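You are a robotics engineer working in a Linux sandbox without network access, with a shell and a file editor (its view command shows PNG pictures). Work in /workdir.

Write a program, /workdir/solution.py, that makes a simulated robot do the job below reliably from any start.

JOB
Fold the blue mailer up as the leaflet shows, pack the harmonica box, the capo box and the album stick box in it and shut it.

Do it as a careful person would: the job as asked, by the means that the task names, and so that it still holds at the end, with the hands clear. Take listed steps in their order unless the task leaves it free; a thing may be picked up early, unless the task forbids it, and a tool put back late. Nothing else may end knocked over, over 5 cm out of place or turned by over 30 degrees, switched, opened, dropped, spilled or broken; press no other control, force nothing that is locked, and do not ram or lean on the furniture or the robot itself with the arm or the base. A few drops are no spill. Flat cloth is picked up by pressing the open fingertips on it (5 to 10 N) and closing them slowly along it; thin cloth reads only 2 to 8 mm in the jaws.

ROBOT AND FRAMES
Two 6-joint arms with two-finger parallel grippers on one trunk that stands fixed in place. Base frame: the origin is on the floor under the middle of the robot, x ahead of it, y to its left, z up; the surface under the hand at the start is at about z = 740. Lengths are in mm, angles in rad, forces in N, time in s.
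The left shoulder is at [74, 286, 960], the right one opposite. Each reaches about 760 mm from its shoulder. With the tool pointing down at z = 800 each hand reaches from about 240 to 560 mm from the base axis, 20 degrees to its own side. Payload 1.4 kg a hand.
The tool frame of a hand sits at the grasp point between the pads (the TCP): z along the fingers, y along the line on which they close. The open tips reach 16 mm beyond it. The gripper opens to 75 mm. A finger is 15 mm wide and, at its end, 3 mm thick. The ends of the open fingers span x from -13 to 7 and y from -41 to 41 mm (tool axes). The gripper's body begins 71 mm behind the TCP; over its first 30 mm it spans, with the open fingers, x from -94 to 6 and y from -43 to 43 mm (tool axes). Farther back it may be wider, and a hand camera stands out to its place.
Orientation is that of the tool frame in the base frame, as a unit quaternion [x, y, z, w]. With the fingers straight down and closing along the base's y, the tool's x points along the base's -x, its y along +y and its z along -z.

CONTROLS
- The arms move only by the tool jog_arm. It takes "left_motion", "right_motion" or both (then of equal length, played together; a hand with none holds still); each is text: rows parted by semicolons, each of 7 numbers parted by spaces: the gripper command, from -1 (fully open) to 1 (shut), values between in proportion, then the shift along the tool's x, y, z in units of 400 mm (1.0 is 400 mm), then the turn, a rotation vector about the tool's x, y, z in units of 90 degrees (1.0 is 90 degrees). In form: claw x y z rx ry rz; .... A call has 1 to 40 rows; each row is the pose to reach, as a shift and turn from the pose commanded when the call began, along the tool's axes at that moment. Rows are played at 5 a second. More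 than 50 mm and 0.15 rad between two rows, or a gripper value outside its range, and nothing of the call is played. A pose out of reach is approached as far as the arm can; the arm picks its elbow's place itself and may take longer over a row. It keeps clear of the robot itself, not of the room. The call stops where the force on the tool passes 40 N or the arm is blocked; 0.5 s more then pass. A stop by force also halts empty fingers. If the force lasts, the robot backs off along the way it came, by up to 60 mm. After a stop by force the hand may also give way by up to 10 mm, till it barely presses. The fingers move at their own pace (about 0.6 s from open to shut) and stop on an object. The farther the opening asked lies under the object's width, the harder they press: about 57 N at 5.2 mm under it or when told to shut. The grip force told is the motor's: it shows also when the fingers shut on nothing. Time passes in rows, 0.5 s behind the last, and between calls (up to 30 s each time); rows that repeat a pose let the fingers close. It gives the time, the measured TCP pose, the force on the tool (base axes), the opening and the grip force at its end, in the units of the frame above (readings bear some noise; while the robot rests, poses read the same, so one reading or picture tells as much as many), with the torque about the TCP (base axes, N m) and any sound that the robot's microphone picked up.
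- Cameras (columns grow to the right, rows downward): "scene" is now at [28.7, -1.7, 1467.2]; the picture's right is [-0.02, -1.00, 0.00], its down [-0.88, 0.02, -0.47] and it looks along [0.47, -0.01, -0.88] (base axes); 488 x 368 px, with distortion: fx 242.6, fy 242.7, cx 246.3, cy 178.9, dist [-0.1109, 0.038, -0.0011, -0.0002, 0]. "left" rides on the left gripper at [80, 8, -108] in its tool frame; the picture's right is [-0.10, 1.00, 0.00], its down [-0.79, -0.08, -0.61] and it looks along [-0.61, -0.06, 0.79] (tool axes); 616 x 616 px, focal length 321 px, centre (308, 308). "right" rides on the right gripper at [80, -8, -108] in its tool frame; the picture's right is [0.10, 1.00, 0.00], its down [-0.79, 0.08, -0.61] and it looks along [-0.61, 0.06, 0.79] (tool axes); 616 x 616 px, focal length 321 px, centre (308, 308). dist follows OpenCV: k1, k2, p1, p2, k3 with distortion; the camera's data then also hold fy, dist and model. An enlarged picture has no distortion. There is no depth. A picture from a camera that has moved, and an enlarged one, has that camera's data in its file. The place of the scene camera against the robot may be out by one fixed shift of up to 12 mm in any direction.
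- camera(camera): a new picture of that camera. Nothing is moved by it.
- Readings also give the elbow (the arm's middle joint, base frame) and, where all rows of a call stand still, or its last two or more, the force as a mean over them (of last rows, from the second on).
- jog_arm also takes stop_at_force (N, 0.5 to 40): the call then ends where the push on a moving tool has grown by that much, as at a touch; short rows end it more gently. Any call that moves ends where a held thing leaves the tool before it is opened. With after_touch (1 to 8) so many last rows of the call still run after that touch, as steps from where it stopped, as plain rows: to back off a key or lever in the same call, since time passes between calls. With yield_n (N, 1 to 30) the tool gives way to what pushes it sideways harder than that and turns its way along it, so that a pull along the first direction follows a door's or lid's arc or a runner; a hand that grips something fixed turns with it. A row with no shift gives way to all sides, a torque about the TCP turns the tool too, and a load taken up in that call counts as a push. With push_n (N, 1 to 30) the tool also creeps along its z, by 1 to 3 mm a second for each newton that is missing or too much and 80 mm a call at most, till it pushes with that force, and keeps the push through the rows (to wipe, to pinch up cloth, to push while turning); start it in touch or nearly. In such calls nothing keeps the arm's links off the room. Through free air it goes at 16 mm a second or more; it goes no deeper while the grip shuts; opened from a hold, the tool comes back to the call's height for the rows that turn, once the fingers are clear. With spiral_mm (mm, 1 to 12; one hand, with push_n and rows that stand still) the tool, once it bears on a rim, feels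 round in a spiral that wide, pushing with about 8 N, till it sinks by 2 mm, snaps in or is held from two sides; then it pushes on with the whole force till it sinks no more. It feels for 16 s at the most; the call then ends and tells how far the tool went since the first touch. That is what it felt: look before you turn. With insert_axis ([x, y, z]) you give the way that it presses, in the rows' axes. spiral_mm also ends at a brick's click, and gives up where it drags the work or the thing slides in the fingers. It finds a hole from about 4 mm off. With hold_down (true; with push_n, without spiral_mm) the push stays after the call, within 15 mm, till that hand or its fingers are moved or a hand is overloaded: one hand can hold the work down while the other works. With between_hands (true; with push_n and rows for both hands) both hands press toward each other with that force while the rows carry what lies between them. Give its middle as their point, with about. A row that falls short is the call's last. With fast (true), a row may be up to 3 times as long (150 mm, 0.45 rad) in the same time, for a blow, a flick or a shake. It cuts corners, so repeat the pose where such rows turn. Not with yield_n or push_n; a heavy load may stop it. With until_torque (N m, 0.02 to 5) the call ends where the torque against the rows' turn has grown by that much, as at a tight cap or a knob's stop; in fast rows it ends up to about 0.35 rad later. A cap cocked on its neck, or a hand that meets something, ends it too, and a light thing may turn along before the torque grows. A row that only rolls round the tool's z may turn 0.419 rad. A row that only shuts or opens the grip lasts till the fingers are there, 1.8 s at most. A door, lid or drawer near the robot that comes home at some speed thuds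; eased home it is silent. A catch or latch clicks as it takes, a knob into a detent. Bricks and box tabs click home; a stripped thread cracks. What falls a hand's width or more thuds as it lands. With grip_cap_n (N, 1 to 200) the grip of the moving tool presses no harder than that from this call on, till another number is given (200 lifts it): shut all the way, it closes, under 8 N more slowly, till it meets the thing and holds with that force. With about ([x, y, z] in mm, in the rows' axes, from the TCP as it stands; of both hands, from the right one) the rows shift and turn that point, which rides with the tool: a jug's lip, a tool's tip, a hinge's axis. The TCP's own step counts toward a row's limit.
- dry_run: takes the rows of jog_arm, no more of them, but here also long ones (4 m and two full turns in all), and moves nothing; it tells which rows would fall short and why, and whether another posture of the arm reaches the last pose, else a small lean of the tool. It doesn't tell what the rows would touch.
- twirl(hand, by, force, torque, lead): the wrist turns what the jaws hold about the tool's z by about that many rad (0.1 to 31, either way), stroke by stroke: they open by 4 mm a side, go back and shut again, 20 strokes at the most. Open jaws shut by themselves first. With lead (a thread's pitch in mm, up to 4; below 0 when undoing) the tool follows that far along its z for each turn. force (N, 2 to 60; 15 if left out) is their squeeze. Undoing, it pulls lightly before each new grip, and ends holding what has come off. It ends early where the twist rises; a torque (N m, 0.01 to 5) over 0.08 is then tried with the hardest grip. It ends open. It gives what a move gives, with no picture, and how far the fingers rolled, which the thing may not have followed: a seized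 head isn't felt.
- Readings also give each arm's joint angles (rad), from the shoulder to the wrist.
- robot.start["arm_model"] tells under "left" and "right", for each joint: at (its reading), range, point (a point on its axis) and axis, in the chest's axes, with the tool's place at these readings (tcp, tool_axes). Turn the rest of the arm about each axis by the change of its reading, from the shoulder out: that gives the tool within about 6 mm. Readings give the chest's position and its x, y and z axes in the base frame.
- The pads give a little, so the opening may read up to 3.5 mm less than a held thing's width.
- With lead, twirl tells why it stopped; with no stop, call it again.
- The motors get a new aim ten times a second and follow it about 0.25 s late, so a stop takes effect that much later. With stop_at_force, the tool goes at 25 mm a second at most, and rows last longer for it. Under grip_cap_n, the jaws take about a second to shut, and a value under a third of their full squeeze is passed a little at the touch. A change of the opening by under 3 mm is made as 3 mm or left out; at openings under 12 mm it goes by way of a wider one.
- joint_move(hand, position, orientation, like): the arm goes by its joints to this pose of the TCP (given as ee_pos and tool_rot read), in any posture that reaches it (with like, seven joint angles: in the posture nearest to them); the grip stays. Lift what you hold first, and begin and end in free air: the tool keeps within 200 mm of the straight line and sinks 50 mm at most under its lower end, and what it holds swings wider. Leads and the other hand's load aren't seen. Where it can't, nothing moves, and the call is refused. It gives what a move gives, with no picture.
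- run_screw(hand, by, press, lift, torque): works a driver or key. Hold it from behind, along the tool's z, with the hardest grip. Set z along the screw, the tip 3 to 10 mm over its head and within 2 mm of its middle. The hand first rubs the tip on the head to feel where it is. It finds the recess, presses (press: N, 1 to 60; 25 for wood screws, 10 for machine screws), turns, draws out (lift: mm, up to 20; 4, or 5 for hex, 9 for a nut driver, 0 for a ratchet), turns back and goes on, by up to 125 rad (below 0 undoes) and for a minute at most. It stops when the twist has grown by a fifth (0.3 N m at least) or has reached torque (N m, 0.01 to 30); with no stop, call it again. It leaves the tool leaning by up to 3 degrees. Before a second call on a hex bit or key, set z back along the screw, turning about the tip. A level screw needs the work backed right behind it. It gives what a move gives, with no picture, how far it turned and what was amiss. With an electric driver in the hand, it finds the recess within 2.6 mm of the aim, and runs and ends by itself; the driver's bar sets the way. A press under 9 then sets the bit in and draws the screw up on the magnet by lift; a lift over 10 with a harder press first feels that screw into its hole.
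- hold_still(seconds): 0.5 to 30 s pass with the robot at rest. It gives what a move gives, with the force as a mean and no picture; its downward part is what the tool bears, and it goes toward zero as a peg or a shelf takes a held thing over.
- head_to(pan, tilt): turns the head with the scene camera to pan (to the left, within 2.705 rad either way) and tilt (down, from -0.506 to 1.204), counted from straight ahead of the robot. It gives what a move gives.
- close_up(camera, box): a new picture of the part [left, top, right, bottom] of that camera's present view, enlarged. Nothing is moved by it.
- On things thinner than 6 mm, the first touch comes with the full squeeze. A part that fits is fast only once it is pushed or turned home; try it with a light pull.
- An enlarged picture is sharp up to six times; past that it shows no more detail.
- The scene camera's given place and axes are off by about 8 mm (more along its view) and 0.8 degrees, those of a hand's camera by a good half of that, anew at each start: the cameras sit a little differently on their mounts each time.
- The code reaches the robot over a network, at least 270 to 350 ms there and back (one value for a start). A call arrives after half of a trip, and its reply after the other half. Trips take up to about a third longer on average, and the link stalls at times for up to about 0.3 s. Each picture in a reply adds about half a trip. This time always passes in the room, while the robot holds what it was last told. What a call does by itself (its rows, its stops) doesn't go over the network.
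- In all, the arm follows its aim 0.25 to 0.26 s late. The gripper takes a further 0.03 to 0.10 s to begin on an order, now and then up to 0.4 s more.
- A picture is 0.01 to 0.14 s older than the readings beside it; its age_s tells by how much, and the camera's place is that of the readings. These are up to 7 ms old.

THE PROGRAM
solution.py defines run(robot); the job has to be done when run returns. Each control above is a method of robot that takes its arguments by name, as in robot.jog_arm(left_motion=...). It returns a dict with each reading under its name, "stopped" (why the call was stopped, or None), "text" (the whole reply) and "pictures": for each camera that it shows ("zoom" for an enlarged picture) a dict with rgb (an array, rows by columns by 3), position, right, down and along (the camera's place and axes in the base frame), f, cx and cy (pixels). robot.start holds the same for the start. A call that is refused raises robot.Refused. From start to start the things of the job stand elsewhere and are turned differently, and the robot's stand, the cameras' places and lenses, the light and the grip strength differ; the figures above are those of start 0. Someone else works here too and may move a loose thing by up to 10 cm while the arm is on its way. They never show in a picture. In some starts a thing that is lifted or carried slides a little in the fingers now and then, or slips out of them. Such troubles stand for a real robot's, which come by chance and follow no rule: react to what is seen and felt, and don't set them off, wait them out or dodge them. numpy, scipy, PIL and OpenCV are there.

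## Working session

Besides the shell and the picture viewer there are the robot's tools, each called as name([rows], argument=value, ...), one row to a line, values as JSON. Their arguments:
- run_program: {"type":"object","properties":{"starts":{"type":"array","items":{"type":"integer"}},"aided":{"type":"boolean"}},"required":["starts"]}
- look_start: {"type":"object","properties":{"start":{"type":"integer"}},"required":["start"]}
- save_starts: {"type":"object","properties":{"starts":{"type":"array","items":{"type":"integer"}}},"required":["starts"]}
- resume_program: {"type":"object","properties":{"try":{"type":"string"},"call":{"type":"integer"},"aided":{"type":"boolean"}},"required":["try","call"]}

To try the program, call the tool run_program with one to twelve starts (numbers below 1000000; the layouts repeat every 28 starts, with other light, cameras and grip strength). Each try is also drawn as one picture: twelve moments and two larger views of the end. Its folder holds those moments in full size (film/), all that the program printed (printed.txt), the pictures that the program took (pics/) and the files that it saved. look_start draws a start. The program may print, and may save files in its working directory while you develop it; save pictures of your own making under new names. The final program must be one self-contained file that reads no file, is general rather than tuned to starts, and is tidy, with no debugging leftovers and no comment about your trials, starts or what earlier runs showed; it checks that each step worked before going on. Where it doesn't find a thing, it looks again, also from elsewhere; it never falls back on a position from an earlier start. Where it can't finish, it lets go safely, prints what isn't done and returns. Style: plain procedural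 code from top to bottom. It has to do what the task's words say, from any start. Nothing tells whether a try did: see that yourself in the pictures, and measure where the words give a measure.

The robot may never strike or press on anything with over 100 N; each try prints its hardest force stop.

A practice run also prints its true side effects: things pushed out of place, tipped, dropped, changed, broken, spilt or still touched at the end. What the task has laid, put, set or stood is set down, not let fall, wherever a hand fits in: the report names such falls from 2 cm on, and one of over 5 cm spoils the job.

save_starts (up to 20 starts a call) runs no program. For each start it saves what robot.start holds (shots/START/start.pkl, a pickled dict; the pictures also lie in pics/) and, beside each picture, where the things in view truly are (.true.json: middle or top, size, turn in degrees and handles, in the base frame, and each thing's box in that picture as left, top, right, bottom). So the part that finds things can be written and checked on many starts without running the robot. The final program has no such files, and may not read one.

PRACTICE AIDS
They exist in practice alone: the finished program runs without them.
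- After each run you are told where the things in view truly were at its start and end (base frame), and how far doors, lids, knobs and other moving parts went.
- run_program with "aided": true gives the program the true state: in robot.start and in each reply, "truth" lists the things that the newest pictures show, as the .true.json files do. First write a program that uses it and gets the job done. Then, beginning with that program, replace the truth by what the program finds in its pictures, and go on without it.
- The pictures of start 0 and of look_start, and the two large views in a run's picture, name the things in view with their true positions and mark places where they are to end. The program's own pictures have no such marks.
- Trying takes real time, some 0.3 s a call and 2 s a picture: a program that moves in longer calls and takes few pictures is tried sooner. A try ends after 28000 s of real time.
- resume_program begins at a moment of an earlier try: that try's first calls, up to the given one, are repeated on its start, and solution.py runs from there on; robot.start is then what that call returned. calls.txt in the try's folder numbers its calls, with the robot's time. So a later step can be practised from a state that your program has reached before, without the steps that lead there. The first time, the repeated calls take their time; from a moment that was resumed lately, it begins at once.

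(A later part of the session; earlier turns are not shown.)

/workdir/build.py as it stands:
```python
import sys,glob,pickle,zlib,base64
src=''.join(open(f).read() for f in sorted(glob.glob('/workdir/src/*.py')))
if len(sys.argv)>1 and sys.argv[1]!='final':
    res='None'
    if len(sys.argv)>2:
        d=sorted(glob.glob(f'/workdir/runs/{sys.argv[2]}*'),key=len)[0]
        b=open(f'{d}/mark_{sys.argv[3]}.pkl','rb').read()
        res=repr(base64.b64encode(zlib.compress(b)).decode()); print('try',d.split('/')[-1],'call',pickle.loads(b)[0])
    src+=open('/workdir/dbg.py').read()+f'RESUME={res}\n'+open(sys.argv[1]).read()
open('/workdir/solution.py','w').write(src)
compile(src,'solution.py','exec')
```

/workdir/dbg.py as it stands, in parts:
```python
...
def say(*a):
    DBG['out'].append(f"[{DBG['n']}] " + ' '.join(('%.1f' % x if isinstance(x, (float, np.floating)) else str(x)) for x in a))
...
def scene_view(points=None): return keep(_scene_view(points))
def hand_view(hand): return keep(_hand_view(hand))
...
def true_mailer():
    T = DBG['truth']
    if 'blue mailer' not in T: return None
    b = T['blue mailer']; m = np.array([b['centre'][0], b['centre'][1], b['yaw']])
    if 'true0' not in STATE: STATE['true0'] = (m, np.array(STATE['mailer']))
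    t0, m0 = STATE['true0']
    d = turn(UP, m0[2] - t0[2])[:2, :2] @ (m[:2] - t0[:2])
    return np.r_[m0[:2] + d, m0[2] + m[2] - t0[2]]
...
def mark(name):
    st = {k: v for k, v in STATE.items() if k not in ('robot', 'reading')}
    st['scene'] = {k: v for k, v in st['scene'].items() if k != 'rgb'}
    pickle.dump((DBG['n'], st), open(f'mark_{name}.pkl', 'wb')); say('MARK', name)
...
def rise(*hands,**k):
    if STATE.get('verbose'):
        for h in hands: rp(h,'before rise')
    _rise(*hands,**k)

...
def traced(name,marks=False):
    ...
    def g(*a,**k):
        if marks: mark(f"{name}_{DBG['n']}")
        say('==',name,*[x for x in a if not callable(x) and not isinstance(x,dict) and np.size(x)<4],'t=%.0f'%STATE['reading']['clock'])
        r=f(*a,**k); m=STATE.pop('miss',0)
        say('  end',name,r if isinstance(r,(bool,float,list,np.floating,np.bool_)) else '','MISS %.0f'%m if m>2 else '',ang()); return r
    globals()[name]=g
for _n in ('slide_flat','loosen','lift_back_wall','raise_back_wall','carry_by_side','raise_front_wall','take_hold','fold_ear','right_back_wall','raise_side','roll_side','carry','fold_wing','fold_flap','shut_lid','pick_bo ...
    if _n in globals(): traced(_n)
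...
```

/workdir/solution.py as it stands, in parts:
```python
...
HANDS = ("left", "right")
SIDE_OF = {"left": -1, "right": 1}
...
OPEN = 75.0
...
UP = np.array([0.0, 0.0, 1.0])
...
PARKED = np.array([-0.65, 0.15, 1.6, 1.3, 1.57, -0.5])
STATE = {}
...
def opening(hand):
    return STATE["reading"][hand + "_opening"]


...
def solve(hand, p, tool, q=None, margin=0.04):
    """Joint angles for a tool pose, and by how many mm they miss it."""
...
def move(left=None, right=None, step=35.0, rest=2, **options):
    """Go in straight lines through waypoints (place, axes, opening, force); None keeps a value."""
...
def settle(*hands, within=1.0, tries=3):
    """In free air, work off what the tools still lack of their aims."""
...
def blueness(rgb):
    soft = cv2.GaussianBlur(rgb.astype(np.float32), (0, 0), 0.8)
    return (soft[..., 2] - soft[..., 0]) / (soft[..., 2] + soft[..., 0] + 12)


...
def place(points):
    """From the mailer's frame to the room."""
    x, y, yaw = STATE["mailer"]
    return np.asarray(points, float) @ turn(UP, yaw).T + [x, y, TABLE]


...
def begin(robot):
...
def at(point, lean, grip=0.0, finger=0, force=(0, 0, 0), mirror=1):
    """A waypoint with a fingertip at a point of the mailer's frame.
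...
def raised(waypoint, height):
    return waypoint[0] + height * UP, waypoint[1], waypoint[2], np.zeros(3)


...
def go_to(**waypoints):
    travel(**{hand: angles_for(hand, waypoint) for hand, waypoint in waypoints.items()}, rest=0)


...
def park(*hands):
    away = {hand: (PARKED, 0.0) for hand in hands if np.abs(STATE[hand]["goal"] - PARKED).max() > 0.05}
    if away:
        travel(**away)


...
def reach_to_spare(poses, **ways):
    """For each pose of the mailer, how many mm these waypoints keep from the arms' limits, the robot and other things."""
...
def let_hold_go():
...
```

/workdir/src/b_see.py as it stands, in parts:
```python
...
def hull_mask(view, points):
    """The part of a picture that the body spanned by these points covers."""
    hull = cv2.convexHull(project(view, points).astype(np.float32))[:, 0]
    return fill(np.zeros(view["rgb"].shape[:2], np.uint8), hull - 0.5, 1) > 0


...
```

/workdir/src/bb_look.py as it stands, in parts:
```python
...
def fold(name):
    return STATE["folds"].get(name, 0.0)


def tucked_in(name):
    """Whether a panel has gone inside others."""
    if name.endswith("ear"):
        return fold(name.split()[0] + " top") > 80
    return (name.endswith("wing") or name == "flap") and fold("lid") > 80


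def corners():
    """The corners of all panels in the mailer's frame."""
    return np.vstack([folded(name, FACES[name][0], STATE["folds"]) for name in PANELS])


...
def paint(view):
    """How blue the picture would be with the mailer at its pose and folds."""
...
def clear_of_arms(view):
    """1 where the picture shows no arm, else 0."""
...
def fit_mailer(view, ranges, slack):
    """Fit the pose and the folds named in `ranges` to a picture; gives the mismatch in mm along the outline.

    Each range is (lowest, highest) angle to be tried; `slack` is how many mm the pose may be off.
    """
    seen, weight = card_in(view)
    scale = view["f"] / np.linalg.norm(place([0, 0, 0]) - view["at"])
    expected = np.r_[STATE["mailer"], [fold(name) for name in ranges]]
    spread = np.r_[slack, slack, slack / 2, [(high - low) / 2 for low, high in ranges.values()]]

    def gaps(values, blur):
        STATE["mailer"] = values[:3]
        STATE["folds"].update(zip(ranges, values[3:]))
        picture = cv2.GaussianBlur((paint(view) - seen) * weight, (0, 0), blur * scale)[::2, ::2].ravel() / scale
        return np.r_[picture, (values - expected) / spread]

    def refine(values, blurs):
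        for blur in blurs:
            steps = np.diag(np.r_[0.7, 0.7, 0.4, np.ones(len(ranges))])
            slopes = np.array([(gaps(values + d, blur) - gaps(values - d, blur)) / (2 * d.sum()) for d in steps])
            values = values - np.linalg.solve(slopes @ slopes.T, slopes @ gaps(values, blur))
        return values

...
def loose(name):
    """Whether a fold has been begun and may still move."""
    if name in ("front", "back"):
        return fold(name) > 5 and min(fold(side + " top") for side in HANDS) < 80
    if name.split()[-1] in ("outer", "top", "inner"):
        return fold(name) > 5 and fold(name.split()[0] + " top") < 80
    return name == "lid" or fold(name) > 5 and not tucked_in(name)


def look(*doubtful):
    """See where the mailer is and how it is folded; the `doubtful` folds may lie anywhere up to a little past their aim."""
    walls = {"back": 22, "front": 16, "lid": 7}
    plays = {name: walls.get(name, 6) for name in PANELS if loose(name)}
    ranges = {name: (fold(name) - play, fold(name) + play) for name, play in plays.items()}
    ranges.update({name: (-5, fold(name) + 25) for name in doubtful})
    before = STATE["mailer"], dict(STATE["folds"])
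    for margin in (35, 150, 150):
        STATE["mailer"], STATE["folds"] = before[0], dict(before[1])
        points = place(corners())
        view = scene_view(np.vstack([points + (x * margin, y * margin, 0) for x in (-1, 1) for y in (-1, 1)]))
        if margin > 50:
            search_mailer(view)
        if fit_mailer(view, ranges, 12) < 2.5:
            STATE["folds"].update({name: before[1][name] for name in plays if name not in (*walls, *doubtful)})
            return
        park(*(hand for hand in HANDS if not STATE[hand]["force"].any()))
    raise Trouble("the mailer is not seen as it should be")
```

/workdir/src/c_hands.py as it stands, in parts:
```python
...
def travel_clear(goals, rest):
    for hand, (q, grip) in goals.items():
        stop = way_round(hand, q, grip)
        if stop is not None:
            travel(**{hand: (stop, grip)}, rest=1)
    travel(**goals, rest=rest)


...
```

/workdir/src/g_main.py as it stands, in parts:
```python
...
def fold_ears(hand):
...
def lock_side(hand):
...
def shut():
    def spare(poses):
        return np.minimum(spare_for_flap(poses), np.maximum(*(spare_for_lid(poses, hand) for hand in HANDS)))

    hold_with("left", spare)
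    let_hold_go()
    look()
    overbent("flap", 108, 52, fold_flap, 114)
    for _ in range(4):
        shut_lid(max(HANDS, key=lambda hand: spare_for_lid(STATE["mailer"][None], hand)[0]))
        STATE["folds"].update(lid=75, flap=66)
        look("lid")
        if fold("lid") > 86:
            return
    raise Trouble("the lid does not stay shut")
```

View /workdir/tmp/m.png

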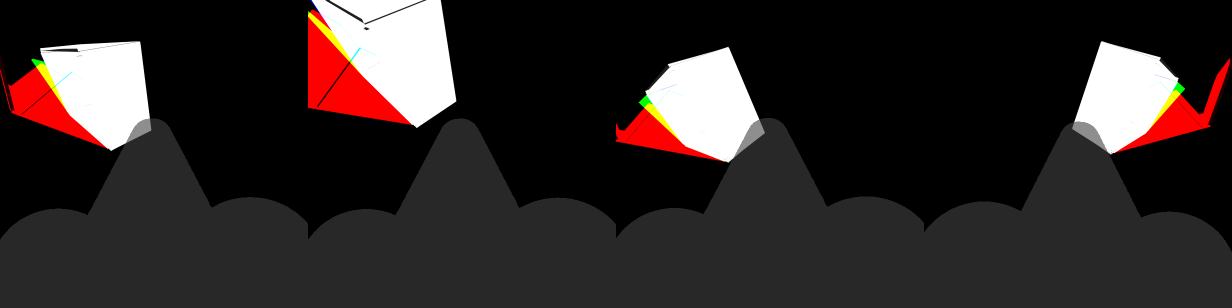

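```bash
cd /workdir && python3 - <<'EOF'
import re
def sub(f,a,b,n=1):
    s=open(f).read(); assert a in s,(f,a); open(f,'w').write(s.replace(a,b,n))
sub('src/bb_look.py',"""            values = values - np.linalg.solve(slopes @ slopes.T, slopes @ gaps(values, blur))
""","""            values = values - np.clip(np.linalg.solve(slopes @ slopes.T, slopes @ gaps(values, blur)), -spread, spread)
            values[3:] = np.clip(values[3:], limits[:, 0] - 6, limits[:, 1] + 6)
""")
sub('src/bb_look.py',"""    spread = np.r_[slack, slack, slack / 2, [(high - low) / 2 for low, high in ranges.values()]]
""","""    limits = np.reshape(list(ranges.values()), (-1, 2))
    spread = np.r_[slack, slack, slack / 2, (limits[:, 1] - limits[:, 0]) / 2]
""")
sub('src/bb_look.py',"""    return name == "lid" or fold(name) > 5 and not tucked_in(name)
""","""    return fold(name) < 80 if name == "lid" else fold(name) > 5 and not tucked_in(name)
""")
open('src/f_shut.py','a').write('''

def beside_box(hand):
    return at((190, 10, 120), (-90, -55, 10), mirror=SIDE_OF[hand])


def see_lid():
    """Look at the mailer from a side, where a lid that stands ajar shows, and note the lid's angle."""
    STATE["folds"].update(lid=91, flap=88)
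    fit_mailer(view_of_mailer(35), {}, 12)
    hand = max(HANDS, key=lambda hand: reach_to_spare(STATE["mailer"][None], **{hand: [beside_box(hand)]})[0])
    go_to(**{hand: beside_box(hand)})
    settle(hand, within=4)
    view, start = hand_view(hand), STATE["mailer"]
    blue = blueness(view["rgb"])
    card = np.median(blue[hull_mask(view, place(CUBE * [170, 90, 50] + 40 * UP))])
    evidence = np.where(blue > card - 0.2, 1, -1) * clear_of_arms(view)

    def cover(guess):
        x, y, lid = guess
        STATE["mailer"] = start + (x, y, 0)
        STATE["folds"].update(lid=lid, flap=88 if lid > 60 else 60)
        return (paint(view) * evidence).sum() + 20 * lid

    cover(max(((x, y, lid) for x in (-4, 0, 4) for y in (-4, 0, 4) for lid in range(91, 0, -4)), key=cover))
    park(hand)
''')
sub('src/bb_look.py',"""def look(*doubtful):
""","""def view_of_mailer(margin):
    points = place(corners())
    return scene_view(np.vstack([points + (x * margin, y * margin, 0) for x in (-1, 1) for y in (-1, 1)]))


def look(*doubtful):
""")
sub('src/bb_look.py',"""        points = place(corners())
        view = scene_view(np.vstack([points + (x * margin, y * margin, 0) for x in (-1, 1) for y in (-1, 1)]))
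""","""        view = view_of_mailer(margin)
""")
sub('src/g_main.py',"""        STATE["folds"].update(lid=75, flap=66)
        look("lid")
        if fold("lid") > 86:
            return
""","""        see_lid()
        if fold("lid") > 86:
            return
        look("flap")
""")
open('src/g_main.py','a').write('''

def let_go():
    """Set down what is held, open the hands and take them out of the way."""
    if "set down at" in STATE and opening("right") > 10:
        spot = (*STATE.pop("set down at"), None)
        travel_clear({"right": (solve("right", *raised(spot, OVER_WING)[:2])[0], STATE["right"]["grip"])}, 0)
        move(right=[raised(spot, 20), raised(spot, 0)], step=12)
        move(right=(None, None, OPEN), rest=4)
    let_hold_go()
    for hand in HANDS:
        if np.abs(STATE[hand]["goal"] - PARKED).max() > 0.05:
            move(**{hand: (None, None, min(opening(hand) + 15, OPEN), np.zeros(3))}, rest=3)
            rise(hand)
            park(hand)


STEPS = [
    ("finding the flat mailer", survey),
    ("loosening its panels", give_first_bends),
    ("raising the front and back walls", fold_walls),
    ("folding the left ears in", lambda: fold_ears("left")),
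    ("folding the right ears in", lambda: fold_ears("right")),
    ("locking the right side", lambda: lock_side("right")),
    ("locking the left side", lambda: lock_side("left")),
    ("packing the boxes", pack),
    ("folding the lid's wings", fold_wings),
    ("shutting the lid", shut),
]


def run(robot):
    begin(robot)
    for done, (_, step) in enumerate(STEPS):
        try:
            step()
        except (Trouble, robot.Refused) as trouble:
            print(f"Stopped: {trouble}. Not done: " + ", ".join(name for name, _ in STEPS[done:]) + ".")
            try:
                let_go()
            except (Trouble, robot.Refused) as more:
                print(f"The hands could not be taken clear: {more}")
            return
    print("The mailer is folded, packed and shut.")
''')
sub('dbg.py',"'flatten_wing','sight_box','unpacked')","'flatten_wing','sight_box','unpacked','see_lid')")
sub('dbg.py',"        say('  end',name,","        say('  end',name,fold('lid') if name=='see_lid' else '',")
EOF
cat > e.py <<'EOF'
NAMES=['cal','bent','walls','lears','rears','rside','lside','packed','wings','shut']
def experiment():
    for k,(name,(_,f)) in enumerate(zip(NAMES,STEPS)):
        if k<STATE.get('stage',0): continue
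        try: f()
        except Exception:
            print('FAILED in',name,'t=%.0f'%STATE['reading']['clock']); raise
        true_mailer(); STATE['stage']=k+1; mark(name)
    print('done')
EOF
python3 build.py e.py && grep -n "def run" solution.py; cat tmp/mk.py | head -50
```

```text
2126:def run(robot):
2193:def run(robot):
import sys,time; sys.path.insert(0,'/workdir'); sys.path.insert(0,'/workdir/tmp')
from mock import *
import mock
from top import parked
G['look']=lambda *a,**k:None; G['pinch']=lambda *a:True; G['motors']=G['joints']
OPT['card']=False
def wrap(n):
    f=G[n]
    def g(*a):
        k=len(REC); M=STATE['mailer'].copy()
        if n=='roll_side': f(*a); r=True
        else: r=f(*a)
        if n=='slide_flat': STATE['mailer']=a[0].copy()
        R=REC[k:]; o=dict(miss=max(r['miss'] for r in R),**{k:min(r[k] for r in R) for k in ('plate','arm')})
        if o['miss']>3 or o['plate'][0]<18 or o['arm'][0]<18:
            w=lambda key,best:best(R,key=lambda r:r[key])['w']
            OUT.append(f"   {n} {a[0] if a and isinstance(a[0],str) else ''} ({M[0]:.0f},{M[1]:.0f},{M[2]+90:.0f}) "+(f"miss {o['miss']:.0f}@{w('miss',max)} " if o['miss']>3 else '')+(f"plate {o['plate'][0]:.0f} {o['plate'][1]}@{w('plate',min)} " if o['plate'][0]<18 else '')+(f"arm {o['arm'][0]:.0f} {o['arm'][1]}-{o['arm'][2]}@{w('arm',min)}" if o['arm'][0]<18 else ''))
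        return r
    G[n]=g
OUT=[]
for n in ('slide_flat','loosen','lift_back_wall','raise_back_wall','carry_by_side','raise_front_wall','take_hold','let_hold_go2','fold_ear','right_back_wall','raise_side','roll_side','carry'):
    if n in G: wrap(n)
def job(s):
    j=G['joints']; G['joints']=G['motors']=lambda h:np.array(STATE['reading'][h+'_joint angles'])[JOINTS]
    parked(s); G['joints']=G['motors']=j; m=STATE['mailer']; reset(m[0],m[1],m[2]+90); STATE.pop('holder',None); OUT.clear()
    try:
        G['give_first_bends'](); G['fold_walls']()
        for h in HANDS: G['fold_ears'](h)
        for h in HANDS[::-1]: G['lock_side'](h)
    except Trouble as e: OUT.append('   TROUBLE '+str(e)+' '+str(REC[-1]['w']))
    return '\n'.join([f'start {s}']+OUT)
from multiprocessing import Pool
with Pool(2) as p:
    for r in p.imap(job,eval(sys.argv[1])): print(r,flush=True)
```

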